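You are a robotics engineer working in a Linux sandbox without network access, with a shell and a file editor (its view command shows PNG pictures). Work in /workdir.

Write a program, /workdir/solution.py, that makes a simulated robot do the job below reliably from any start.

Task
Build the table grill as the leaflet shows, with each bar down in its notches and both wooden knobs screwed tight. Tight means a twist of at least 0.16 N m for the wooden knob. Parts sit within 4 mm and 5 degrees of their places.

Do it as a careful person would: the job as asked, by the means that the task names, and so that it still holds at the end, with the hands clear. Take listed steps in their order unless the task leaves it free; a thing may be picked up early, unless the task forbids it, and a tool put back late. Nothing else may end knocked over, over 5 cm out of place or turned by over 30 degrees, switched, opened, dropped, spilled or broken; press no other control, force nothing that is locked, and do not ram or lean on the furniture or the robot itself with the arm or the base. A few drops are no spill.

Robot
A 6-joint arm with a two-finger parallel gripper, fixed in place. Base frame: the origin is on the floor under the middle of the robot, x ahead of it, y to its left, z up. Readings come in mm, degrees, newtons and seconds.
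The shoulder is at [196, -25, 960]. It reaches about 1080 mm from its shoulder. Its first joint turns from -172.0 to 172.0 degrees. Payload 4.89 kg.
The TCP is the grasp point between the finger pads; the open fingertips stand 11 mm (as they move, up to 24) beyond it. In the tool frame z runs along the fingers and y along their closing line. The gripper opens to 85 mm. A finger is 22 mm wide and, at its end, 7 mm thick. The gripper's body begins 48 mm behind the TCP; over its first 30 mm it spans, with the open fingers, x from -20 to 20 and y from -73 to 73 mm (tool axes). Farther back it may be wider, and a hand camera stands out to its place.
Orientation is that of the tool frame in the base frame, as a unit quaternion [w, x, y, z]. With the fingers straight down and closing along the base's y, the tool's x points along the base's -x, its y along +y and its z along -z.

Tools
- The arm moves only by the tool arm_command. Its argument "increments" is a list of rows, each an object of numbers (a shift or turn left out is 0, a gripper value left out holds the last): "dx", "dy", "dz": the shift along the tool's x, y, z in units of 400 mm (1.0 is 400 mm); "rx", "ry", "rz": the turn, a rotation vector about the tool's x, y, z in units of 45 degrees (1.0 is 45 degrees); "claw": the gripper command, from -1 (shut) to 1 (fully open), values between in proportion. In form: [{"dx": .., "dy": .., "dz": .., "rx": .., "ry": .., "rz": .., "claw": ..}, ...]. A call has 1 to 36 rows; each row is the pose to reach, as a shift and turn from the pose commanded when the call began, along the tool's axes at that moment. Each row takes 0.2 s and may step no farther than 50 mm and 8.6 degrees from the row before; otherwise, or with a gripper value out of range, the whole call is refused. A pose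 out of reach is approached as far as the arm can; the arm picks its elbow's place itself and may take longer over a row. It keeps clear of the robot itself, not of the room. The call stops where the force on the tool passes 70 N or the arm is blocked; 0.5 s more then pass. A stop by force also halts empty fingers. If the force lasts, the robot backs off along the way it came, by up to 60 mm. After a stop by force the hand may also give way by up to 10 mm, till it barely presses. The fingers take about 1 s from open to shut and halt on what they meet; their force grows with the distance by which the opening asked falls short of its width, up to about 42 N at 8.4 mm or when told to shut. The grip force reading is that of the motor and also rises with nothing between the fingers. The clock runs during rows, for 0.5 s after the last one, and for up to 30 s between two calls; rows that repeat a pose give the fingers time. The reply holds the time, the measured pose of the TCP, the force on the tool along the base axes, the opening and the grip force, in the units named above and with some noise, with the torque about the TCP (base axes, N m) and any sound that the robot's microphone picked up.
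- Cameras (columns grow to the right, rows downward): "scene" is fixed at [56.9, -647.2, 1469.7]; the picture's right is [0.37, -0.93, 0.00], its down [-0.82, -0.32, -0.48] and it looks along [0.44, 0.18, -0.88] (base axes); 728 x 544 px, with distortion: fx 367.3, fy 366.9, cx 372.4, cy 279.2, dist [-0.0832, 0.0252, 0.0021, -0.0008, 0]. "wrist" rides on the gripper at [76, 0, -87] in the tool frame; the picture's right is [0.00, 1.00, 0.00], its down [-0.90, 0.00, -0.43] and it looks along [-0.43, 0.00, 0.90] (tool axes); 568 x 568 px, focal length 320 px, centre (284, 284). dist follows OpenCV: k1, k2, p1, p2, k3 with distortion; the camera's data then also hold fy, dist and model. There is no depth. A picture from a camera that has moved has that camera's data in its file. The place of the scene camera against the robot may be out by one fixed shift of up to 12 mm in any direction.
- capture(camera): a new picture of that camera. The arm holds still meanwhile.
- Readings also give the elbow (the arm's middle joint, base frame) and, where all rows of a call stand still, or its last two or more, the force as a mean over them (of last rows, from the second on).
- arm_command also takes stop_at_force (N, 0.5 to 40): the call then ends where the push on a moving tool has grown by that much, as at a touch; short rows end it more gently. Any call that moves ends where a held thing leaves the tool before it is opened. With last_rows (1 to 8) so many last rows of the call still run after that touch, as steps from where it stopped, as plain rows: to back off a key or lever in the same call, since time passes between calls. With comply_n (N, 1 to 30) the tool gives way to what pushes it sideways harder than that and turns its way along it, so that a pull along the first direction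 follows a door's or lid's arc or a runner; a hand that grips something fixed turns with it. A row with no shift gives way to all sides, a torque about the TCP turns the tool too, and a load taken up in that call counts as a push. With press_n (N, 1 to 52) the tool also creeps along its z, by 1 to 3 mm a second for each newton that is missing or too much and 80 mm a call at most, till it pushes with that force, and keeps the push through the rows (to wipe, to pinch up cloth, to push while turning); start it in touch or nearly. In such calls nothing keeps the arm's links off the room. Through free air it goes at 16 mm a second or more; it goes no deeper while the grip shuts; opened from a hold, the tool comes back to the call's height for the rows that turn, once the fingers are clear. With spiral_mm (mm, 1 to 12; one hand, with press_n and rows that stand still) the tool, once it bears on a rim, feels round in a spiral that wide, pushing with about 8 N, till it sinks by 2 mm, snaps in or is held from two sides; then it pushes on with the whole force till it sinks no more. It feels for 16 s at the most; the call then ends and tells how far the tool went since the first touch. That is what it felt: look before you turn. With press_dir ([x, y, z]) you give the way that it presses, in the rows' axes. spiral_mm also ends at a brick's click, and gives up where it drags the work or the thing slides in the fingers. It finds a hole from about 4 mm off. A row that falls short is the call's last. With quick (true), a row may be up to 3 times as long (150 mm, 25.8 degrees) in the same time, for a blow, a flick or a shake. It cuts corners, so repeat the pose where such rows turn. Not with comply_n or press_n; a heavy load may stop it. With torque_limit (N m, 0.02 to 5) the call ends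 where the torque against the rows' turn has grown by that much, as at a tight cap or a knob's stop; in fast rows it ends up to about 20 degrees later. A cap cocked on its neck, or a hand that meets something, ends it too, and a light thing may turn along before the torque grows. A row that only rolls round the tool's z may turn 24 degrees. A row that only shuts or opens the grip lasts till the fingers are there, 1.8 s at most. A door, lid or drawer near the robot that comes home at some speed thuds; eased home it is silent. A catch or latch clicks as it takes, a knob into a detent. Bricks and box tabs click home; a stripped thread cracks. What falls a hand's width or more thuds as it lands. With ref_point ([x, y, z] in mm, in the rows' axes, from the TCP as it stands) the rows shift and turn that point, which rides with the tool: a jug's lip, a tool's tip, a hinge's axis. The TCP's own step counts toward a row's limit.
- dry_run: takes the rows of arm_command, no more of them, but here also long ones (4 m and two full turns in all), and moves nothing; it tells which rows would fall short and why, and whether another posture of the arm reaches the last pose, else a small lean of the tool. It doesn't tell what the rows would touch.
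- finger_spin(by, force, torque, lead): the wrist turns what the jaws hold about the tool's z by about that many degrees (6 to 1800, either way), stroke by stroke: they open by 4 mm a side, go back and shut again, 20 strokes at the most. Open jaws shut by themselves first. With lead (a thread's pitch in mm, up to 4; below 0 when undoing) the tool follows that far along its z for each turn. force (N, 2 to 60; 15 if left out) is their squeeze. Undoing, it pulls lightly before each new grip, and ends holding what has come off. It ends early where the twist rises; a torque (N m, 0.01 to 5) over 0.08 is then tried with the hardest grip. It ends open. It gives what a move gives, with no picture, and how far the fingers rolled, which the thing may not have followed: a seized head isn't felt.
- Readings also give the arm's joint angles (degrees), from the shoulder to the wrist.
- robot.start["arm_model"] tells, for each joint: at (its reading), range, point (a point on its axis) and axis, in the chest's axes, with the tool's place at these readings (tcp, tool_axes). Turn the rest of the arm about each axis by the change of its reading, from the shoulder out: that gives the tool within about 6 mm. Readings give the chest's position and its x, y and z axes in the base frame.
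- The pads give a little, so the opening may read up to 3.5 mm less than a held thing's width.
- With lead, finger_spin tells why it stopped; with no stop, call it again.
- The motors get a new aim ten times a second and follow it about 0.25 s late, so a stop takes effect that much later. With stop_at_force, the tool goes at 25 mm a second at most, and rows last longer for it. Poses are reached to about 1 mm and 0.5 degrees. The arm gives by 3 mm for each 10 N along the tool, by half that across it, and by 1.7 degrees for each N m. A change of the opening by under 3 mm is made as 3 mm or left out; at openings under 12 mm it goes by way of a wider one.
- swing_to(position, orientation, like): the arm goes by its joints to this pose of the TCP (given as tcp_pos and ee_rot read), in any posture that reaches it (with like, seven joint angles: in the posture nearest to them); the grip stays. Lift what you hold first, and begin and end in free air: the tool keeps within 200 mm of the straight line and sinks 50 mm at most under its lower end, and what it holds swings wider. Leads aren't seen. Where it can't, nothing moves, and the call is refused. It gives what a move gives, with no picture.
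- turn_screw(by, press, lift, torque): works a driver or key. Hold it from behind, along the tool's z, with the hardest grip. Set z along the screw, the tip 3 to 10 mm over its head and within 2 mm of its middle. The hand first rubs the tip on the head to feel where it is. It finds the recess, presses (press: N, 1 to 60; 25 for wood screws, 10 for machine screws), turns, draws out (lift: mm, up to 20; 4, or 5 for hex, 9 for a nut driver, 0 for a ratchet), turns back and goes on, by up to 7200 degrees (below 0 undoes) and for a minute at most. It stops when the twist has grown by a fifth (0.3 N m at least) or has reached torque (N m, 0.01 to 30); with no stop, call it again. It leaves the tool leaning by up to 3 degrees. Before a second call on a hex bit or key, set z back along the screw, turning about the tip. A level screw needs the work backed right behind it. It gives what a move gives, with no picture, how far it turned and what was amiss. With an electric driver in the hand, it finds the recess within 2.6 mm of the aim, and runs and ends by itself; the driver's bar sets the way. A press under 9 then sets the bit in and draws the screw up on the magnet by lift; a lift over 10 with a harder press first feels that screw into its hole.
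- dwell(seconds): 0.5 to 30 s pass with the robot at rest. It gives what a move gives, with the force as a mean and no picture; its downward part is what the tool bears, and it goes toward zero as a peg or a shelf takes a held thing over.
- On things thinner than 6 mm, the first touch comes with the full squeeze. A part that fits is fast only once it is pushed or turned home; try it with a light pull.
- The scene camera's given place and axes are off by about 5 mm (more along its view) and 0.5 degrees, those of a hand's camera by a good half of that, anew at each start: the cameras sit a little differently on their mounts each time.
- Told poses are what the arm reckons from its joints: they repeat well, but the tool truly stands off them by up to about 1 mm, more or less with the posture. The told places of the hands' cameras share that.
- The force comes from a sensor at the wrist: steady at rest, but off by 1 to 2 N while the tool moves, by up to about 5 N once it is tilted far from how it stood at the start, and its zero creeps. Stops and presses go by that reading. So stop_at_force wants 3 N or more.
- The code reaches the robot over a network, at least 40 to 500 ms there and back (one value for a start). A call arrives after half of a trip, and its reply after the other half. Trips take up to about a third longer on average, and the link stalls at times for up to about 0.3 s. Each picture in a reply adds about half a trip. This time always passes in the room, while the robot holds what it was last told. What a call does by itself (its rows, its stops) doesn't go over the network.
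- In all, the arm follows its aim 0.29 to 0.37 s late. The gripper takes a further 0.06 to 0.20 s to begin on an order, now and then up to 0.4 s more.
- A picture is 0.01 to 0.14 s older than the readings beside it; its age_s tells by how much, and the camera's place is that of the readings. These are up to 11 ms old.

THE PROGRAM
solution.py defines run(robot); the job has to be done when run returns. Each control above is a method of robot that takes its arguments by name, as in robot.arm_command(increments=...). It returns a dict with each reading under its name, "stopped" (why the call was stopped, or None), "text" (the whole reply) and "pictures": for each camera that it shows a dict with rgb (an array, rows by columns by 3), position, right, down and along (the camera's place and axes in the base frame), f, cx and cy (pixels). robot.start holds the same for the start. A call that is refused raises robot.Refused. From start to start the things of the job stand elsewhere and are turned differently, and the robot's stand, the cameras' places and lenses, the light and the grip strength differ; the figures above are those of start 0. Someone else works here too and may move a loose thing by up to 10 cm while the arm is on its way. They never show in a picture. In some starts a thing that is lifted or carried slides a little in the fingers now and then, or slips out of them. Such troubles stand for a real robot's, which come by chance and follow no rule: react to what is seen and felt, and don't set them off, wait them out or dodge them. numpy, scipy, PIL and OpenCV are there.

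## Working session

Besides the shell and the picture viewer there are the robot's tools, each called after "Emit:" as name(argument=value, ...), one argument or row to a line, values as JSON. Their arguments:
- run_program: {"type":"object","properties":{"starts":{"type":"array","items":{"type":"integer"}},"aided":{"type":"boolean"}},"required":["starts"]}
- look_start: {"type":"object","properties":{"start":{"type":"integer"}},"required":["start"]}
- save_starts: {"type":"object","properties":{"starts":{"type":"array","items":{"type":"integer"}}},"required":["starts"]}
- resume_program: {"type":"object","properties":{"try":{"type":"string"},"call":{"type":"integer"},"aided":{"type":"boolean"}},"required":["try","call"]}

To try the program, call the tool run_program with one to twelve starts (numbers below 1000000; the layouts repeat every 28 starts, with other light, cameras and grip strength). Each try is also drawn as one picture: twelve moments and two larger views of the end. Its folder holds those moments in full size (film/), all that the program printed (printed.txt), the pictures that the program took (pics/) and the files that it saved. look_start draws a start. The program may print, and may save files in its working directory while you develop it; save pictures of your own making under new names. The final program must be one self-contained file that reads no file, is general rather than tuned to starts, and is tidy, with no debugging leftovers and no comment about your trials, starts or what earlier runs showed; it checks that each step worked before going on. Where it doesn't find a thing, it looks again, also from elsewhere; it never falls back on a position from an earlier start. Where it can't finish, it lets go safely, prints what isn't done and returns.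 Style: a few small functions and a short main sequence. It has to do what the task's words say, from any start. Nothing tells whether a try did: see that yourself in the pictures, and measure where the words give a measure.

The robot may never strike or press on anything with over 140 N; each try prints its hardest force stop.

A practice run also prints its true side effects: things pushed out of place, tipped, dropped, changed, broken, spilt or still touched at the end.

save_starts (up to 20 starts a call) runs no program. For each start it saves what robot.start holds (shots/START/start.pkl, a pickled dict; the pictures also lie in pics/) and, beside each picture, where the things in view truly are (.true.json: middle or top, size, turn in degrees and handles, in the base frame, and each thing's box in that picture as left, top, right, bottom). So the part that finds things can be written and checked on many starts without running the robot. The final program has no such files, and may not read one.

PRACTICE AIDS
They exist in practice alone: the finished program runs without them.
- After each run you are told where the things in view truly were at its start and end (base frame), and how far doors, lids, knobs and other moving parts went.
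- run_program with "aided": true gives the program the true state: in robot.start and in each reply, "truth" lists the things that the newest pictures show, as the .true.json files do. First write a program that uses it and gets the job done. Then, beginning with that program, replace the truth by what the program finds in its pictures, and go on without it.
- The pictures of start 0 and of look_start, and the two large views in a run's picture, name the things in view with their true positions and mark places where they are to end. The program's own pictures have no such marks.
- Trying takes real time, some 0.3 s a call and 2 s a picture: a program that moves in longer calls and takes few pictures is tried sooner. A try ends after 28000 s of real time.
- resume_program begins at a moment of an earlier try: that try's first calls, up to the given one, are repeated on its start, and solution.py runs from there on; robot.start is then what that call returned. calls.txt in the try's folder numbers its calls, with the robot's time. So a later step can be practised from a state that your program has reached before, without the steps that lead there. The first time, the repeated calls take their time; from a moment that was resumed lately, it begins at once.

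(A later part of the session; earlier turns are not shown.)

```bash
cd /workdir && cat src/g_hands.py
```

```text
# ---------------------------------------------------------------- handling

TWIST = 0.25
PRESSING = [(90, 0), (-90, 0), *product((0,), (0, 15, 25, 33, 42)), (25, 42), (-25, 42), (155, -52), (-155, -52)]


def in_pads(T):
    """The share of a small move of the hand that lies in the plane of its pads."""
    return screw(unscrew(T) * (1, 0, 1, 0, 1, 0))


def hover(bench, g, T):
    """Brings the open hand to just above T, and returns the view from there."""
    bench.travel(over(backed(T, LIFT), bench.level), g.opening)
    bench.arm.move(backed(T, LIFT))
    return bench.look()


def seize(bench, thing, g, T):
    """Comes down to the hand pose T by feel and shuts the jaws. Fingertips that are to skim the table feel for it."""
    arm, P = bench.arm, aside(g, T, bench.obstacles(thing), bench.level)
    arrived = arm.feel(backed(T, LIFT - 5), backed(T, 16), backed(P, 12), backed(P, 5), P)
    if not arrived and (short := arm.pose[2, 3] - T[2, 3]) > 2.5:
        if thing.name != "comb" or g.cost >= 40 or short > 13:
            raise Mishap(f"the hand met something above the {thing.name}")
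        arm.move(backed(arm.pose, 4.5))  # Enough of a comb stands out above another that leans on it.
    if apply(T, hand(round(g.width)).points)[:, 2].min() < bench.level + 1.8:
        arm.feel(raised(P, -8), force=4)
        arm.move(raised(arm.pose, fingertip(g.width) - fingertip(g.opening)))
    give = 14 if g in MAKESHIFT.get(thing.name, ()) else 4.5
    if not max(g.width - give, g.width / 2) < arm.grip(0) < g.width + 2.5:
        raise Mishap(f"the jaws missed the {thing.name}")


def bottom_seen(view, T):
    """Whether the cup shows its even bottom where, at T, it would show its rim round the darker inside."""
    inside, rim = (np.median(sample(view.logs, view.pixels(apply(T, rod(0, 0, rings)))[None]).mean(2))
                   for rings in ([(4, 31), (8, 31), (12, 31)], [(16.2, 31)]))
    return apply(inv(T), view.pose[:3, 3])[2] > 70 and rim < inside + 0.15


def grab(bench, thing, g, T):
    """Shuts the jaws on a loose part, with the hand pose T put right by a last look."""
    views, leeway = [hover(bench, g, T)], (4, 4, 0.5, 0, 0, 8 if thing.name == "knob" else 2)
    thing.source, thing.missed = thing.pose, [*thing.missed, g.spot]
    pose, edges = bench.fit(thing, views, leeway)
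    if edges < 0.35:
        raise Mishap(f"the {thing.name} has moved")
    if thing.name == "drip cup" and abs(pose[2, 2]) < 0.7 and bottom_seen(views[0], pose):
        thing.pose, thing.source, thing.missed = rolled(thing.name, pose, 180), None, []
        raise Mishap("the drip cup lies the other way round")
    pose = bench.fit(thing, views + thing.views, leeway)[0]
    T = pose @ inv(thing.pose) @ T
    seize(bench, thing, g, T)
    bench.held, thing.grasp, thing.missed = thing, g, []
    thing.source = min((pose @ turn for turn in turns(thing.name)), key=lambda P: norm((P @ g.pose - T)[:3, :3]))
    thing.grip = in_pads(inv(bench.arm.pose) @ T) @ inv(g.pose)


def way_out(bench, thing):
    """The shifts, up and then level, that free a part from under other things."""
    points = bench.obstacles(thing)
    gaps = thing.shape.distance(apply(inv(thing.source), points))
    points = points[(gaps > 2) & (gaps < 120)]
    for length, height, yaw in product((0, 12, 25, 40, 60), (2, 19), range(0, 360, 30)):
        shifts = [frame((0, 0, height)), frame(yaw=yaw) @ frame((length, 0, height), -yaw)]
        way = [shift @ thing.source for shift in line(*shifts, 4)]
        end = way[-1]
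        covered = thing.shape.hides(apply(inv(end), points), apply(inv(end), (*end[:2, 3], -1e5)), 0.5).any()
        if not covered and all((thing.shape.distance(apply(inv(T), points)) > 0).all() for T in way):
            return shifts if length else []
    return []


def take(bench, thing, g, T):
    arm = bench.arm
    grab(bench, thing, g, T)
    if shifts := way_out(bench, thing):
        arm.feel(*(shift @ arm.aim for shift in shifts), force=10)
    bench.rise()
    if not bench.holding():
        raise Mishap(f"the {thing.name} didn't come up")


def take_hold(bench, thing, g, T):
    """Shuts the jaws on the firebox or on a part of it, with the hand pose T put right by a last look."""
    before = bench.box.pose
    if not see_firebox(bench, [hover(bench, g, T)]):
        raise Mishap("the firebox has moved")
    seize(bench, thing, g, bench.box.pose @ inv(before) @ T)


def see_grip(bench, view):
    """Notes if the held part has slid in the jaws. It slides downward, as down has been for it since it was lifted."""
    thing, held = bench.held, view.tcp @ bench.held.grip
    lean = np.degrees(np.arctan2(-view.tcp[2, 0], -view.tcp[2, 2]))
    axes = view.tcp @ frame((0, 0, fingertip(thing.grasp.width) - 8), pitch=lean)
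    sideways = 8 * norm(np.cross(held[2, :3], thing.source[2, :3]))
    _, kept = fit(thing.shape, held, [view], [0.5] * 6, axes)
    T, slid = fit(thing.shape, raised(held, -3), [view], (sideways, 0.3, 7, 0.3, 6, 0.3), axes)
    if slid > kept + 0.06:
        thing.grip = inv(view.tcp) @ axes @ in_pads(inv(axes) @ T @ inv(held) @ axes) @ inv(axes) @ held


def let_go(bench, width):
    arm, thing = bench.arm, bench.held
    arm.follow([aside(thing.grasp, arm.aim, bench.obstacles(), bench.level) if thing else arm.aim], width)
    bench.held = None
    arm.follow(line(arm.aim, backed(arm.aim, LIFT), 10))


def lower(bench, seat):
    """Lowers the held part by feel. Tells whether it is in its seat, as the hand's height or else a picture shows."""
    arm, thing = bench.arm, bench.held
    T = bench.box.pose @ seat @ inv(thing.grip)
    if thing.name == "bar":
        arm.feel(raised(T, LIFT - 4), raised(T, 6), T, force=4)
        return arm.pose[2, 3] < T[2, 3] + 5
    arm.feel(raised(T, lift_of(seat) - 4), raised(T, 14), raised(T, -9), force=4)
    for search in ({}, {"spiral_mm": 4}):
        if arm.pose[2, 3] > min(T[2, 3], (bench.box.pose @ seat @ thing.grasp.pose)[2, 3] + 1) + 3 and bench.holding():
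            arm.press([arm.aim] * 10, 7, **search)
    if not 3 < arm.pose[2, 3] - T[2, 3] < 12:
        return arm.pose[2, 3] < T[2, 3] + 3
    view, hiding = bench.look(), bench.hiding(thing)
    there, kept = (fit(thing.shape, P, [view], [1] * 6, others=hiding)[1]
                   for P in (bench.box.pose @ seat, view.tcp @ thing.grip))
    return there > kept + 0.02


def put(bench, seat):
    """Brings the held part into its seat by sight and feel, and lets go once it is all the way down."""
    arm, thing = bench.arm, bench.held
    for _ in range(3):
        T = raised(bench.box.pose @ seat @ inv(thing.grip), lift_of(seat))
        bench.travel(over(T, bench.level))
        if not arm.move(T) or not bench.holding():
            break
        view = bench.look()
        see_grip(bench, view)
        if see_firebox(bench, [view]) and lower(bench, seat) and bench.holding():
            return let_go(bench, thing.grasp.opening)
        bench.rise()
    if not bench.holding():
        thing.source = bench.box.pose @ seat
    raise Mishap(f"the {thing.name} didn't go into its seat")


def set_down(bench, place):
    """Lowers the held part at that place till it stands on something, and lets go."""
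    arm, thing = bench.arm, bench.held
    T = place @ inv(thing.grip)
    bench.travel(over(T, bench.level))
    if not arm.move(raised(T, LIFT)):
        raise Mishap("the hand was stopped, or lost its load, as it came down")
    arm.feel(raised(T, 10), raised(T, -6))
    let_go(bench, thing.grasp.opening)
    thing.pose = thing.source = place


def free_hand(bench):
    """Empties and lifts the hand. A part that it still holds goes back to where it was taken from."""
    thing = bench.held
    if thing and not bench.holding():
        thing.pose = bench.arm.pose @ thing.grip
        thing.pose[2, 3], bench.held = thing.source[2, 3], None
        if norm((thing.pose - thing.source)[:2, 3]) < 30:
            thing.pose = thing.source
    elif thing:
        bench.rise()
        set_down(bench, thing.source)
    elif bench.arm.width == 0:
        let_go(bench, bench.arm.reply["opening"] + 7)
    bench.rise()


def astray(bench, thing, T):
    """How far the thing at T would reach beyond the ground on which parts were seen, and so perhaps off the table."""
    points = apply(T, thing.shape.points[::15])[:, :2]
    return np.r_[bench.ground.min(0) - points, points - bench.ground.max(0)].max()


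def free_places(bench, thing, angle):
    """Poses on the known ground, well in reach, where the thing, rolled by the angle, would lie clear of all else."""
    taken, rest, found = bench.obstacles(thing)[::3, :2], raised(laid(thing.name, angle), bench.level), []
    for step, out, yaw in product(range(-45, 46, 3), range(560, 861, 30), range(0, 360, 45)):
        T = frame((*SHOULDER[:2], 0), bearing(bench.box.pose) + step) @ frame((out, 0, 0), yaw) @ rest
        points, beyond = apply(T, thing.shape.points[::15])[:, :2], astray(bench, thing, T)
        if beyond < 0.3 * np.ptp(points, axis=0).min() and (room := cdist(points, taken).min()) > 15:
            found.append((norm(T[:2, 3] - thing.pose[:2, 3]) / 10 - min(room, 70) + 2 * max(beyond, 0), T))
    return [T for _, T in sorted(found, key=lambda place: place[0])[:40]]


def free_notches(bench, bar):
    """Poses in the rack's free notches, nearest first: in the row or drawn out of it."""
    rack = bench.loose("rack")[0]
    taken = bench.obstacles(bar, rack)
    notches = sorted(product(NOTCHES, (0, 28, -28)),
                     key=lambda at: norm(apply(rack.pose, (*at, 30)) - bar.pose[:3, 3]) + abs(at[1]))
    poses = [rack.pose @ frame((x, y, 30)) for x, y in notches]
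    return [T for T in poses if bar.shape.distance(apply(inv(T), taken)).min() > 5]


def places(bench, thing):
    """Poses, best first, at which a part may be laid down for a new grasp."""
    name = thing.name
    if name == "comb":
        flat = frame((0, 0, 55), roll=-90)
        racks = bench.loose("rack") if len(bench.loose("bar")) == COUNTS["bar"] else []
        return [rack.pose @ frame(yaw=yaw) @ frame((0, 64 + 12 * (yaw % 180 > 0), 0)) @ flat
                for rack in racks for yaw in range(0, 360, 90)]
    angles = ROLLS.get(name, (0,)) + (180,) * bool(name in ROUND and thing.pose[2, 2] < -0.8)
    on_table = [T for angle in angles for T in free_places(bench, thing, angle)]
    if name == "bar":
        notches = free_notches(bench, thing)
        rolls = (88, -88, 180) if thing.pose[2, 3] < bench.level + 35 else (88, -88)
        return [*notches, *on_table, *(raised(rolled(name, T, angle), 10) for angle in rolls for T in notches)]
    return on_table


def detour(bench, thing, starts, goals):
    """A way to lay the part where a grasp for its seat can take it or, if it lies upside down, to turn it part way.
    If need be, a long part is let go of before it is rolled all the way."""
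    name, obstacles, level = thing.name, bench.obstacles(thing), bench.level
    options = places(bench, thing) if starts and goals else []
    for give, place in product((0, 10, 20, 30, 38) if name in LONG else (0,), options):
        poses = [raised(rolled(name, place, angle), give / 5) for angle in {give, -give}]
        way = best_way(starts, ways(name, poses, obstacles, level, starts))
        helps = thing.pose[2, 2] < -0.8 or (name == "bar" and place[2, 2] > thing.pose[2, 2] + 0.4)
        if way and (helps or picks(name, place, obstacles, level, goals)):
            return way


def fresh_picks(bench, thing, obstacles, grasps=None):
    """The ways to take the thing and nothing else, with those made dearer that have failed on it."""
    return {g: (cost + 70 * thing.missed.count(g.spot), T)
            for g, (cost, T) in picks(thing.name, thing.pose, obstacles, bench.level, grasps).items()
            if not between_pads(g, T, obstacles)}


def hop(bench, bar, starts, goals):
    """Nips a bar and moves it to the next notch or out of its row, where the fingers have room. False if it can't."""
    arm, obstacles, level = bench.arm, bench.obstacles(bar), bench.level
    for place in free_notches(bench, bar):
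        shift = frame(place[:3, 3] - bar.pose[:3, 3])
        if norm(shift[:2, 3]) >= 55 or abs(shift[2, 3]) >= 3 or bar.pose[2, 2] <= 0.99:
            continue
        nips = {g: way for g, way in starts.items()
                if approach_cost(g, shift @ way[1], LIFT, obstacles, level) < np.inf}
        if nips and picks("bar", place, obstacles, level, goals):
            grab(bench, bar, *best_way(nips, nips)[:2])
            shift = frame((*(place - bar.source)[:2, 3], 0))
            height = 19 if abs(shift[:3, 3] @ place[:3, 0]) > 5 else 9
            up = raised(arm.aim, height)
            kept = arm.follow([*line(arm.aim, up, 10), up, *line(up, shift @ up, 10), shift @ up,
                               *line(shift @ up, raised(shift @ up, 2 - height), 10)])
            let_go(bench, bar.grasp.opening)
            if kept:
                bar.pose, bar.source = place, None
            return True
    return False


def free_slides(bench, thing):
    """Level shifts that keep a part on the table, run it into nothing and leave its middle in the open.
    Short ones come first, and those that bring it well in reach."""
    def sunk(T):
        return sum((shape.distance(apply(inv(P) @ T, thing.shape.skin[::2])) < -1).sum() for shape, P in others)

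    others, shifts = [(shape, P) for shape, P in bench.others(thing) if norm((P - thing.pose)[:2, 3]) < 450], []
    allowed, rim = sunk(thing.pose) + 2, max(astray(bench, thing, thing.pose) + 5, 25)
    taken = bench.obstacles(thing)[:, :2]
    for yaw in range(0, 360, 15):
        for length in range(10, 200, 10):
            shift = frame(apply(frame(yaw=heading(thing.name, thing.pose) + yaw), (length, 0, 0)))
            if sunk(T := shift @ thing.pose) > allowed or astray(bench, thing, T) > rim:
                break
            if length in range(40, 200, 30) and norm(taken - apply(T, thing.shape.middle)[:2], axis=1).min() > 22:
                shifts.append((length + 2 * max(radius(T), 960), shift))
    return [shift for _, shift in sorted(shifts, key=lambda entry: entry[0])]


def presses(bench, thing):
    """The ways to press on a flat part with the shut fingers, and their costs. Those tried before are dearer."""
    shape, level = thing.shape, bench.level
    ground = frame((*apply(thing.pose, shape.middle)[:2], level), heading(thing.name, thing.pose))
    spots = np.maximum(np.ptp(shape.points, axis=0) / 2 - 14, 0) * block((-1, -0.5, 0, 0.5, 1), (-1, 0, 1), (0,))
    ahead, standing = bearing(thing.pose) - heading(thing.name, thing.pose), apply(thing.pose, shape.points)
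    obstacles = np.r_[bench.obstacles(thing), standing[standing[:, 2] > level + 14]]
    options = [Grasp((x, y, 4 + dip(tilt)), 0, 0, ahead + yaw, tilt, base=ground)
               for x, y, _ in np.unique(spots, axis=0) for yaw, tilt in PRESSING]
    costs = {g: approach_cost(g, g.pose, LIFT, obstacles, level) for g in options}
    return {g: cost + 70 * thing.missed.count(g.spot) for g, cost in costs.items() if cost < np.inf}


def best_slide(bench, thing):
    """A press and a shift that bring a flat part to where it can be grasped, or None.
    A press on the line of the shift, and well ahead, turns the part least."""
    obstacles, costs, middle = bench.obstacles(thing), presses(bench, thing), apply(thing.pose, thing.shape.middle)
    for shift in free_slides(bench, thing)[:30]:
        along = inv(frame(middle, np.degrees(np.arctan2(shift[1, 3], shift[0, 3]))))
        tips = {g: apply(along @ g.pose, (0, 0, fingertip(0))) for g in costs}
        ranked = sorted(costs, key=lambda g: costs[g] + 5 * abs(tips[g][1]) - tips[g][0] / 2)
        clear = (g for g in ranked
                 if all(clearance(T, 0, obstacles, bench.level) > 1 for T in line(g.pose, shift @ g.pose, 15)))
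        if picks(thing.name, shift @ thing.pose, obstacles, bench.level) and (g := next(clear, None)):
            return g, shift


def haul(bench, thing, g, shift):
    """Slides a flat part over the table, with the shut fingers pressing on it."""
    arm = bench.arm
    hover(bench, g, g.pose)
    arm.feel(raised(g.pose, 25), raised(g.pose, -8))
    arm.press(line(arm.aim, shift @ arm.aim, 6), 12, stop_at_force=25)
    thing.pose = thing.source = frame((*(arm.pose - g.pose)[:2, 3], 0)) @ thing.pose
    thing.missed.append(g.spot)
    arm.move(raised(arm.aim, 25))


def bring(bench, name, seat):
    """Takes the next part of this name to its seat, or, if no one firm grasp does for that, part of the way."""
    stuck = []
    for thing in sighted(bench, name):
        obstacles = bench.obstacles(thing)
        starts = fresh_picks(bench, thing, obstacles)
        goals = ways_to_seat(name, bench.box.pose, seat, obstacles, bench.level)
        direct, way = best_way(starts, goals), None
        if not direct or (name == "bar" and direct[0].cost >= SHALLOW):
            firm = [g for g in goals if g.cost < SHALLOW or name != "bar"]
            if name == "bar" and hop(bench, thing, starts, firm):
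                return
            way = detour(bench, thing, starts, firm)
            if not way and name in ROUND:
                way = detour(bench, thing, fresh_picks(bench, thing, obstacles, MAKESHIFT[name]), firm)
        if way or direct:
            g, start, goal = way or direct
            take(bench, thing, g, start)
            if way:
                return set_down(bench, goal @ inv(g.pose))
            put(bench, inv(bench.box.pose) @ goal @ inv(g.pose))
            thing.seat, thing.views = seat, [bench.look()]
            return
        if name in (*FLAT, "comb") and thing.pose[2, 3] < bench.level + 25:
            stuck.append(thing)
    for thing in stuck:
        if slide := best_slide(bench, thing):
            return haul(bench, thing, *slide)
    raise Mishap(f"no {name} could be found and grasped")


def tighten(bench, knob):
    """Screws down a knob that stands on its stud, and proves the twist."""
    arm = bench.arm
    standing = bench.box.pose @ raised(knob.seat, 8)
    holds = ways("knob", [standing], bench.obstacles(knob), bench.level, GRASPS["knob"][:2])
    if not holds:
        raise Mishap("the knob is out of reach")
    g, T, _ = best_way(holds, holds)
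    take_hold(bench, knob, g, T)
    for _ in range(5):
        arm.note(bench.robot.finger_spin(by=1080, force=20, lead=1.25, torque=TWIST), 1)
        if "torque asked for" in arm.reply["text"]:
            break
    arm.grip(0)
    free = arm.follow([arm.aim @ frame(yaw=k) for k in range(2, 40, 2)], torque_limit=TWIST)
    let_go(bench, g.opening)
    if free:
        knob.seat = None
        raise Mishap("the knob turns without getting tight")
    knob.views = [bench.look()]


def in_reach(box):
    """Whether the hand can work upright at both studs, and nearly so at the combs and the gutter."""
    spots = [((-158, 0, 160), 0), ((158, 0, 160), 0), ((0, -97, 150), 5), ((0, 50, 170), 5)]
    return all(joints(tool(apply(box, spot), bearing(box), lean)) is not None for spot, lean in spots)


def nearer_place(bench):
    """The closest pose for the firebox that has all seats in reach and leaves room round the loose things, or None."""
    box, best, result = bench.box, np.inf, None
    others = np.vstack([apply(thing.pose, thing.shape.points[::2])[:, :2] for thing in bench.things
                        if thing is not box and thing.seat is None and thing.name != "stand"])
    for yaw, way in product(range(-24, 25, 4), range(-45, 46, 15)):
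        shifts = (frame(apply(frame(yaw=bearing(box.pose) + way), (-length, 0, 0))) for length in range(0, 200, 3))
        T = next((T for shift in shifts if in_reach(outward(T := shift @ box.pose @ frame(yaw=yaw), 6))), None)
        if T is not None:
            gaps = [cdist(apply(P, box.shape.points[::4])[:, :2], others).min() for P in line(box.pose, T, 20)]
            cost = norm(T[:3, 3] - box.pose[:3, 3]) + abs(yaw) / 2 - min(gaps[-1], 35)
            if min(gaps) > 8 and cost < best:
                best, result = cost, T
    return result


def draw_firebox(bench, goal):
    """Slides the firebox by its wall. The wall gives in the jaws, so the hand turns a little farther."""
    box, arm, g = bench.box, bench.arm, GRASPS["firebox"][0]
    options = [box.pose @ frame(yaw=yaw) @ g.pose @ frame(yaw=flip) for yaw in (0, 180) for flip in (0, 180)]
    T = min(options, key=lambda T: radius(T) + approach_cost(g, T, LIFT, bench.obstacles(), bench.level))
    take_hold(bench, box, g, T)
    grip, give = inv(arm.aim) @ box.pose, np.clip(unscrew(inv(box.pose) @ goal)[5], -3, 3)
    arm.follow(line(arm.aim, goal @ inv(grip) @ frame(yaw=-give), 4, 1.5), stop_at_force=25)
    box.pose = frame((*(arm.aim @ grip)[:2, 3], bench.level), unscrew(arm.aim @ grip)[5])
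    let_go(bench, g.opening)
    bench.rise()
    box.pose, _ = bench.fit(box, [bench.look_at(box.pose)], (15, 15, 0, 0, 0, 8))


def inspect(bench, thing):
    """Checks that the part and its like are seated, from more sides if in doubt. One that isn't counts as loose."""
    bench.rise()
    views = [*thing.views, bench.look_at(bench.box.pose)]
    see_firebox(bench, views)
    for part in [part for part in bench.things if part.name == thing.name and part.seat is not None]:
        for doubt in (0.035, 0.05):
            (_, there), (T, best) = (bench.fit(part, views, [leeway] * 6) for leeway in (0.7, 5))
            part.checked = there > 0.35 and (best < there + doubt or np.abs(unscrew(inv(part.pose) @ T)).max() < 2.5)
            if part.checked or len(views) > 2:
                break
            views += [bench.look_at(bench.box.pose, turn) for turn in (-80, 80)]
        if not part.checked and part.name != "knob":
            seen = best > PROOF.get(part.name, 0.55) + 0.03
            part.seat, part.pose, part.source = (None, T, None) if seen else (None, part.pose, T)
    if not thing.checked:
        raise Mishap(f"the {thing.name} isn't in its seat")


def build_in(bench, name, seat):
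    free_hand(bench)
    if bench.box.source is not None:
        see_firebox(bench, [bench.look_at(bench.box.pose)])
    for _ in range(3):
        if name == "knob" and not in_reach(outward(bench.box.pose, 1)) and (goal := nearer_place(bench)) is not None:
            draw_firebox(bench, goal)
    if not bench.seated(seat):
        bring(bench, name, seat)
    if thing := bench.seated(seat):
        if name == "knob":
            bench.rise()
            tighten(bench, thing)
        inspect(bench, thing)
```

```bash
cd /workdir && cat src/f_bench.py
```

```text
# ---------------------------------------------------------------- finding things

TABLE = 750
COUNTS = {"ash pan": 1, "coal grate": 1, "gutter": 1, "bar": 6, "comb": 2, "knob": 2, "drip cup": 1}
HOLDERS = {"bar": "rack", "comb": "stand"}
BERTHS = {"bar": [frame((x, 0, 30)) for x in NOTCHES], "comb": [frame((0, y, 6)) for y in (-19, 19)]}
RESTS = {"knob": [frame((22.5, 0, 16), pitch=-90), frame()], "comb": [frame((0, 0, 6))], "bar": [frame((0, 0, 30))]}
ROLLS = {"knob": (90, 0), "drip cup": (0, 90), "gutter": (0, 90), "bar": (41,), "comb": (0, 35, -35, 95, -95)}
PROOF = {"bar": 0.5, "comb": 0.42, "knob": 0.42, "rack": 0.38}


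class Mishap(Exception):
    """A step went wrong and is worth another try."""


class Thing:
    """Something on the table. It has a seat while it is built into the firebox, a grip while it is held,
    and a source, its last known pose, from when it is disturbed until it is seen again."""

    def __init__(self, name, pose):
        self.name, self.shape, self.pose = name, SHAPES[name], pose
        self.seat = self.grasp = self.grip = self.source = None
        self.views, self.missed, self.checked = [], [], False


class Bench:
    """The robot and what it knows of the table."""

    def __init__(self, robot):
        self.robot, self.arm = robot, Arm(robot)
        self.camera = inv(self.arm.pose) @ camera_pose(robot.start["pictures"]["wrist"])
        self.mount, self.level = np.eye(4), TABLE
        self.box, self.things, self.held, self.ground = None, [], None, np.zeros((0, 2))

    def add(self, name, pose):
        self.things.append(Thing(name, pose))
        return self.things[-1]

    def loose(self, name):
        return [thing for thing in self.things if thing.name == name and thing.seat is None]

    def seated(self, seat):
        return next((thing for thing in self.things if thing.seat is seat), None)

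    def others(self, *things):
        """The shapes and poses of all but the given things."""
        for thing in self.things:
            if thing.seat is not None:
                thing.pose = self.box.pose @ thing.seat
            elif thing is self.held:
                thing.pose = self.arm.pose @ thing.grip
        return [(thing.shape, thing.pose) for thing in self.things if thing not in things]

    def hiding(self, thing):
        """The shapes and poses of the things that may hide parts of this one."""
        return [(shape, T) for shape, T in self.others(thing)
                if shape is not SHAPES["rack"] and norm((T - thing.pose)[:2, 3]) < 300]

    def obstacles(self, *things):
        return np.vstack([apply(T, shape.skin) for shape, T in self.others(self.held, *things)])

    def fit(self, thing, views, leeway, axes=None):
        hiding = self.hiding(thing)
        return fit(thing.shape, thing.pose, views, leeway, axes, hiding)

    def holding(self):
        reply = self.arm.reply
        return "left the tool" not in str(reply["stopped"]) and reply["opening"] > self.held.grasp.width / 2

    def rise(self):
        """Goes up to carrying height: first straight up, and gently with a load."""
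        start, top = self.arm.aim, over(self.arm.aim, self.level)
        clear = drawn_in(raised(start, min(LIFT, top[2, 3] - start[2, 3])))
        if not self.arm.follow([*line(start, clear, 10 if self.held else 45), *line(clear, top)]):
            raise Mishap("the hand was stopped, or lost its load, as it rose")

    def travel(self, goal, width=None):
        """Goes to a pose at carrying height, on the robot's side of the leaflet and above all parts."""
        start, goal = self.arm.aim, drawn_in(goal)
        carried = hand(85).points
        if self.held:
            carried = np.r_[carried, apply(self.held.grip, self.held.shape.points)]
        limit = 780 if len(line(start, goal, 50, 10)) > 3 else np.inf
        for height in range(0, 200, 20):
            A, B = (drawn_in(raised(outward(T, min(limit - radius(T), 0)), height)) for T in (start, goal))
            way = swing(A, B)
            lows = [(apply(T, carried)[:, 2].min(), links(joints(T, 180))[1][2, 3] - FOREARM_ROOM) for T in way]
            if np.min(lows) > self.level + 125:
                break
        if not self.arm.follow([*line(start, A), *way, *line(B, goal)], width):
            raise Mishap("the hand was stopped, or lost its load, on its way")

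    def look(self, goal=None):
        if goal is not None:
            self.travel(goal, None if self.held else 85)
        picture = self.robot.capture(camera="wrist")["pictures"]["wrist"]
        view = View(picture, self.camera, self.mount, self.arm.reply["opening"])
        self.arm.agree(view.tcp)
        return view

    def look_at(self, T, turn=0, distance=300):
        """A picture with T in its middle, taken from the robot's side or, with a turn, from round the corner."""
        spot = (*T[:2, 3], self.level + 25)
        tilt = np.clip((radius(T) - 880) / 6, 0, 25) * (turn == 0)
        return self.look(tool(spot, bearing(T) + turn, tilt) @ frame(-apply(self.camera, (0, 0, distance))))


def overlaps(shape, T, others):
    """Whether, seen from above, the shape at T shares much of its ground with one of the others, holders aside."""
    ground = apply(T, shape.points[::3]) * (1, 1, 0)
    return any(other.hides(apply(inv(pose), ground), apply(inv(pose), (*T[:2, 3], 1e5)), 4).mean() > 0.3
               for other, pose in others
               if norm(pose[:2, 3] - T[:2, 3]) < 250 and other not in (SHAPES["rack"], SHAPES["stand"]))


def find(bench, name, views, centre, reach, known, count=1):
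    """The poses of up to count things of this name that the views show apart from the known ones, surest first."""
    shape, found = SHAPES[name], []
    shift, twist = {"knob": (10, 25), "drip cup": (10, 25), "comb": (20, 4)}.get(name, (12, 4))
    for rest in RESTS.get(name, [frame()]):
        rough = sightings(name, raised(rest, bench.level), views, centre, reach)
        rough = ((T, colour) for T, colour in rough if radius(T) < 1150 and not overlaps(shape, T, known))
        for T, colour in islice(rough, count + 6):
            T, edges = fit(shape, T, views, (shift, shift, 0, 0, 0, twist))
            found += [(edges + colour / 2, T)] if edges > PROOF.get(name, 0.55) else []
    poses = []
    for _, T in sorted(found, key=lambda entry: -entry[0]):
        poses += [] if overlaps(shape, T, [*known, *((shape, P) for P in poses)]) else [T]
    return poses[:count]


def firebox_poses(bench, views, centre):
    """The firebox's rough pose near centre, either way round, each with its support. Edges settle its heading."""
    shape = SHAPES["firebox"]
    spot = next((T for T, _ in sightings("firebox", frame((0, 0, bench.level)), views, centre, 400)), frame(centre))
    results = [fit(shape, spot @ frame(yaw=yaw), views, (30, 30, 0, 0, 0, 8)) for yaw in range(0, 180, 12)]
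    T, _ = max(results, key=lambda result: result[1])
    return [fit(shape, T @ frame(yaw=yaw), views, (6, 6, 0, 0, 0, 3)) for yaw in (0, 180)]


def find_firebox(bench):
    """Finds the firebox, and from all round it the table's height and the true seats of the camera and the jaws."""
    for turn in (0, -30, 30):
        ahead = frame((*SHOULDER[:2], bench.level), turn)
        views = [bench.look(ahead @ tool((560, 0, 380), 0, 20))]
        seen = sightings("firebox", frame((0, 0, bench.level)), views, apply(ahead, (800, 0, 0)), 600)
        T, colour = next(iter(seen), (None, 0))
        if colour > 0.3:
            views += [bench.look(frame(T[:3, 3], bearing(T)) @ tool(*pose)) for pose in (
                ((-20, -30, 270), 90, 0), ((-130, 0, 210), 0, 22),
                ((-20, 30, 270), -90, 0), ((-90, 110, 230), -120, -25))]
            results = [calibrate(SHAPES["firebox"], P, views) for P, _ in firebox_poses(bench, views, T[:3, 3])]
            edges, T, mount = max(results, key=lambda result: result[0])
            if edges > 0.55:
                bench.box, bench.mount, bench.level = bench.add("firebox", T), mount, T[2, 3]
                jaws = np.median([jaws_seen(view, mount) for view in views], 0)
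                bench.camera = screw(-np.clip(jaws, -2.5, 2.5)) @ bench.camera
                return
    raise Mishap("the firebox wasn't found")


def find_leaflet(bench, views):
    """Notes the leaflet if it stands behind the firebox, where it could be in the hand's way."""
    behind = frame(bench.box.pose[:3, 3], bearing(bench.box.pose))
    guesses = [behind @ frame((x, y, 0), yaw)
               for x, y, yaw in product((130, 190, 250), range(-180, 181, 60), (-15, 10))]
    results = [fit(SHAPES["leaflet"], T, views, (35, 35, 0, 0, 0, 14), T) for T in guesses]
    T, edges = max(results, key=lambda result: result[1])
    if edges > 0.55:
        bench.add("leaflet", T)


def missing(bench):
    counts = {name: count - sum(thing.name == name for thing in bench.things) for name, count in COUNTS.items()}
    return {name: count for name, count in counts.items() if count}


def sweep(bench, side):
    """Views from all over the table, with the hand turned to one side."""
    middle = frame((*SHOULDER[:2], bench.level), bearing(bench.box.pose))
    views = [bench.look(middle @ tool((480, 0, 330), 0, 15))]
    for step, out in ((-44, 780), (-34, 640), (-24, 800), (-12, 640), (0, 800), (12, 660), (22, 800), (33, 800)):
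        spot = middle @ frame(yaw=step - 9 + 9 * side) @ frame((out, 0, 380), pitch=(640 - out) / 14)
        views.append(bench.look(spot @ tool((0, 0, 0), 90 * side)))
    return views


def find_holder(bench, name, views):
    """Notes the holder in which the loose parts of this name stand."""
    holder, poses = HOLDERS[name], [thing.pose for thing in bench.loose(name)]
    middle = frame((*np.mean(poses, 0)[:2, 3], bench.level), heading(name, poses[0]) - heading(name, frame()))
    thing = next(iter(bench.loose(holder)), None) or bench.add(holder, middle)
    steps = range(len(poses) - COUNTS[name], COUNTS[name] - len(poses) + 1)
    guesses = [middle @ frame((19 * k, 0, 0) if name == "bar" else (0, 19 * k, 0)) for k in steps]
    hiding = bench.hiding(thing)
    results = [fit(thing.shape, T, views, (8, 8, 0, 0, 0, 3), others=hiding) for T in (thing.pose, *guesses)]
    thing.pose = max(results, key=lambda result: result[1])[0]


def survey(bench, side):
    """Sweeps the camera over the table and notes the missing parts, their holders and the leaflet."""
    views = [view.past(bench.box.shape, bench.box.pose) for view in sweep(bench, side)]
    if not bench.loose("leaflet"):
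        find_leaflet(bench, views)
    for name, count in missing(bench).items():
        for T in find(bench, name, views, bench.box.pose[:3, 3], 800, bench.others(), count):
            bench.ground = np.r_[bench.ground, apply(T, bench.add(name, T).shape.points)[:, :2]]
        if name in HOLDERS and bench.loose(name):
            find_holder(bench, name, views)


def tumbled(bench, thing, views, reach):
    """The likeliest pose of a part that may have fallen and lie any way up, or None."""
    name, shape = thing.name, thing.shape
    known = [(other, T) for other, T in bench.others(thing) if norm((T - thing.pose)[:2, 3]) < reach + 120]
    views = [view.without(known) for view in views]

    def likeliest(guesses, leeway, count, sunk):
        results = []
        for T in guesses:
            hiding = [(other, P) for other, P in known if norm((P - T)[:2, 3]) < 200]
            T, _ = fit(shape, T, views, leeway, frame(apply(T, shape.middle), heading(name, T)), hiding)
            afloat = apply(T, shape.points)[:, 2].min() > bench.level - sunk
            results.append((evidence(T, outlines_of(shape, T, views, hiding)) if afloat else -np.inf, T))
        return sorted(results, key=lambda result: -result[0])[:count]

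    rests = [raised(laid(name, angle), bench.level + height)
             for angle in ROLLS.get(name, (0,)) for height in (0, 35, 90)]
    rests += [raised(laid(name, angle), bench.level) for angle in (30, -30, 55, -55) if name in FLAT]
    seeds = [holder.pose @ berth for holder in bench.loose(HOLDERS.get(name)) for berth in BERTHS[name]
             if not overlaps(shape, holder.pose @ berth, known)]
    for rest in rests:
        seen = [T for T, _ in sightings(name, rest, views, thing.pose[:3, 3], reach)]
        seeds += [*seen[:2], *[T for T in seen[2:] if norm((T - thing.pose)[:2, 3]) < 120][:2]]
    seeds += [thing.pose @ frame(roll=angle) for angle in (8, -8, 33, -33, 55, -55, 90, -90) if name == "comb"]
    poses = [T for _, T in likeliest([thing.pose, *seeds], (18, 10, 20, 15 * (name in FLAT), 20, 5), 3, 20)]
    if name in ROUND:
        sides = [(0, 0), (180, 0), *product((50, 90, 130), range(0, 360, 30))]
        poses = [rolled(name, frame(apply(T, shape.middle) - shape.middle), *side) for T in poses for side in sides]
    else:
        angles = range(0, 360, 20) if name in LONG else (0, 10, -10)
        poses = [rolled(name, T, angle) for T in poses for angle in angles]
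    poses = [T for _, T in likeliest(poses, (8, 8, 8, 8, 8, 15) if name in ROUND else (8, 6, 8, 10, 4, 2), 4, 5)]
    poses = [rolled(name, T, angle) for T in poses for angle in (0, 14, -14)]
    best, T = likeliest(poses, (3, 3, 3, 5, 2, 1), 1, 4)[0]
    if name == "drip cup" and T[:2, 2] @ thing.pose[:2, 2] < -0.8:
        T = rolled(name, T, 180)  # On its side it looks the same either way round, so it is taken to lie as before.
    return T if best > 45 else None


def confirm(bench, thing, views, leeway=10):
    """Whether the views show the thing about where it was, a comb perhaps leaning. Its pose is then put right."""
    axes = frame(apply(thing.pose, thing.shape.middle), heading(thing.name, thing.pose))
    twist = 12 if thing.name in ROUND else 0.4 * leeway
    for lean in (0, 10) if thing.name == "comb" else (0,):
        T, edges = bench.fit(thing, views, (leeway, leeway, 0, lean, 0, twist), axes)
        if edges > PROOF.get(thing.name, 0.55):
            thing.pose = T
            return True
    return False


def confirm_around(bench, thing):
    """Puts right the poses of the parts like this one that lie near it, and of their holder."""
    for other in [*bench.loose(thing.name), *bench.loose(HOLDERS.get(thing.name))]:
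        if other is not thing and norm((other.pose - thing.pose)[:2, 3]) < 130:
            seen = confirm(bench, other, thing.views, 12 if other.name != "stand" else 18)
            if not seen and other.name != thing.name and len(thing.views) > 1:
                find_holder(bench, thing.name, thing.views)


def sight(bench, thing):
    """Looks at a loose part from nearby, and from all round if it isn't as it was. Tells whether it was seen."""
    for _ in range(3):
        thing.views, before = [bench.look_at(thing.pose)], thing.pose
        if thing.source is None and confirm(bench, thing, thing.views):
            confirm_around(bench, thing)
            return True
        thing.source = before
        thing.views += [bench.look_at(before, turn) for turn in (-80, 80)]
        confirm_around(bench, thing)
        if (T := tumbled(bench, thing, thing.views, 330)) is None:
            return False
        thing.pose = T
        if norm((T - before)[:2, 3]) < 70:
            thing.source = None
            return True
    return False


def seek(bench, thing):
    """Searches the whole table for a part that has gone astray. Tells whether it was seen."""
    for side in (1, -1):
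        if (T := tumbled(bench, thing, sweep(bench, side), 700)) is not None:
            thing.pose = T
            if sight(bench, thing):
                return True
    return False


def in_order(bench, name):
    """The loose parts of this name: first any that has been disturbed, then the least hemmed in and nearest."""
    def rank(thing):
        gaps = [norm((other.pose - thing.pose)[:2, 3]) for other in (bench.box, *bench.loose(name))]
        untouched = thing.source is None and gaps[0] > 110
        return untouched, thing.pose[2, 2] > 0.99, sum(gap < 43 for gap in gaps), gaps[0]
    return sorted(bench.loose(name), key=rank)


def sighted(bench, name):
    """Yields the loose parts of this name as they are seen; last those that have to be searched for."""
    for side in (1, -1):
        if not bench.loose(name):
            survey(bench, side)
    things = in_order(bench, name)
    yield from (thing for thing in things if sight(bench, thing))
    yield from (thing for thing in things if thing.source is not None and seek(bench, thing))


def firebox_near(bench, T, views):
    """The firebox's pose near T, allowing for the parts that it holds, and its support."""
    for leeway in ((25, 25, 0, 0, 0, 12), (4, 4, 0, 0, 0, 1.5)):
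        bench.box.pose = T
        T, edges = bench.fit(bench.box, views, leeway)
    return T, edges


def see_firebox(bench, views):
    """Updates the firebox's pose from the views, and tells whether it was about as before.
    If not, seeks it anew: by its colour and, since parts may hide that, all round where it was."""
    box, before = bench.box, bench.box.pose
    box.pose, edges = bench.fit(box, views, (4, 4, 0.3, 0, 0, 1.5))
    if edges > 0.5 and (len(views) > 1 or norm(apply(box.pose - before, box.shape.points), axis=1).max() < 3.5):
        box.source = None
        return True
    bench.rise()
    views = [bench.look_at(before, turn, 380) for turn in (-80, 0, 80)]
    guesses = [T for T, _ in firebox_poses(bench, views, before[:3, 3])]
    guesses += [before @ frame((x, y, 0)) for x, y in product(range(-80, 81, 40), repeat=2)]
    T, edges = max((firebox_near(bench, T, views) for T in guesses), key=lambda result: result[1])
    box.pose, box.source = (T, None) if edges > 0.5 else (before, before)
    return False
```

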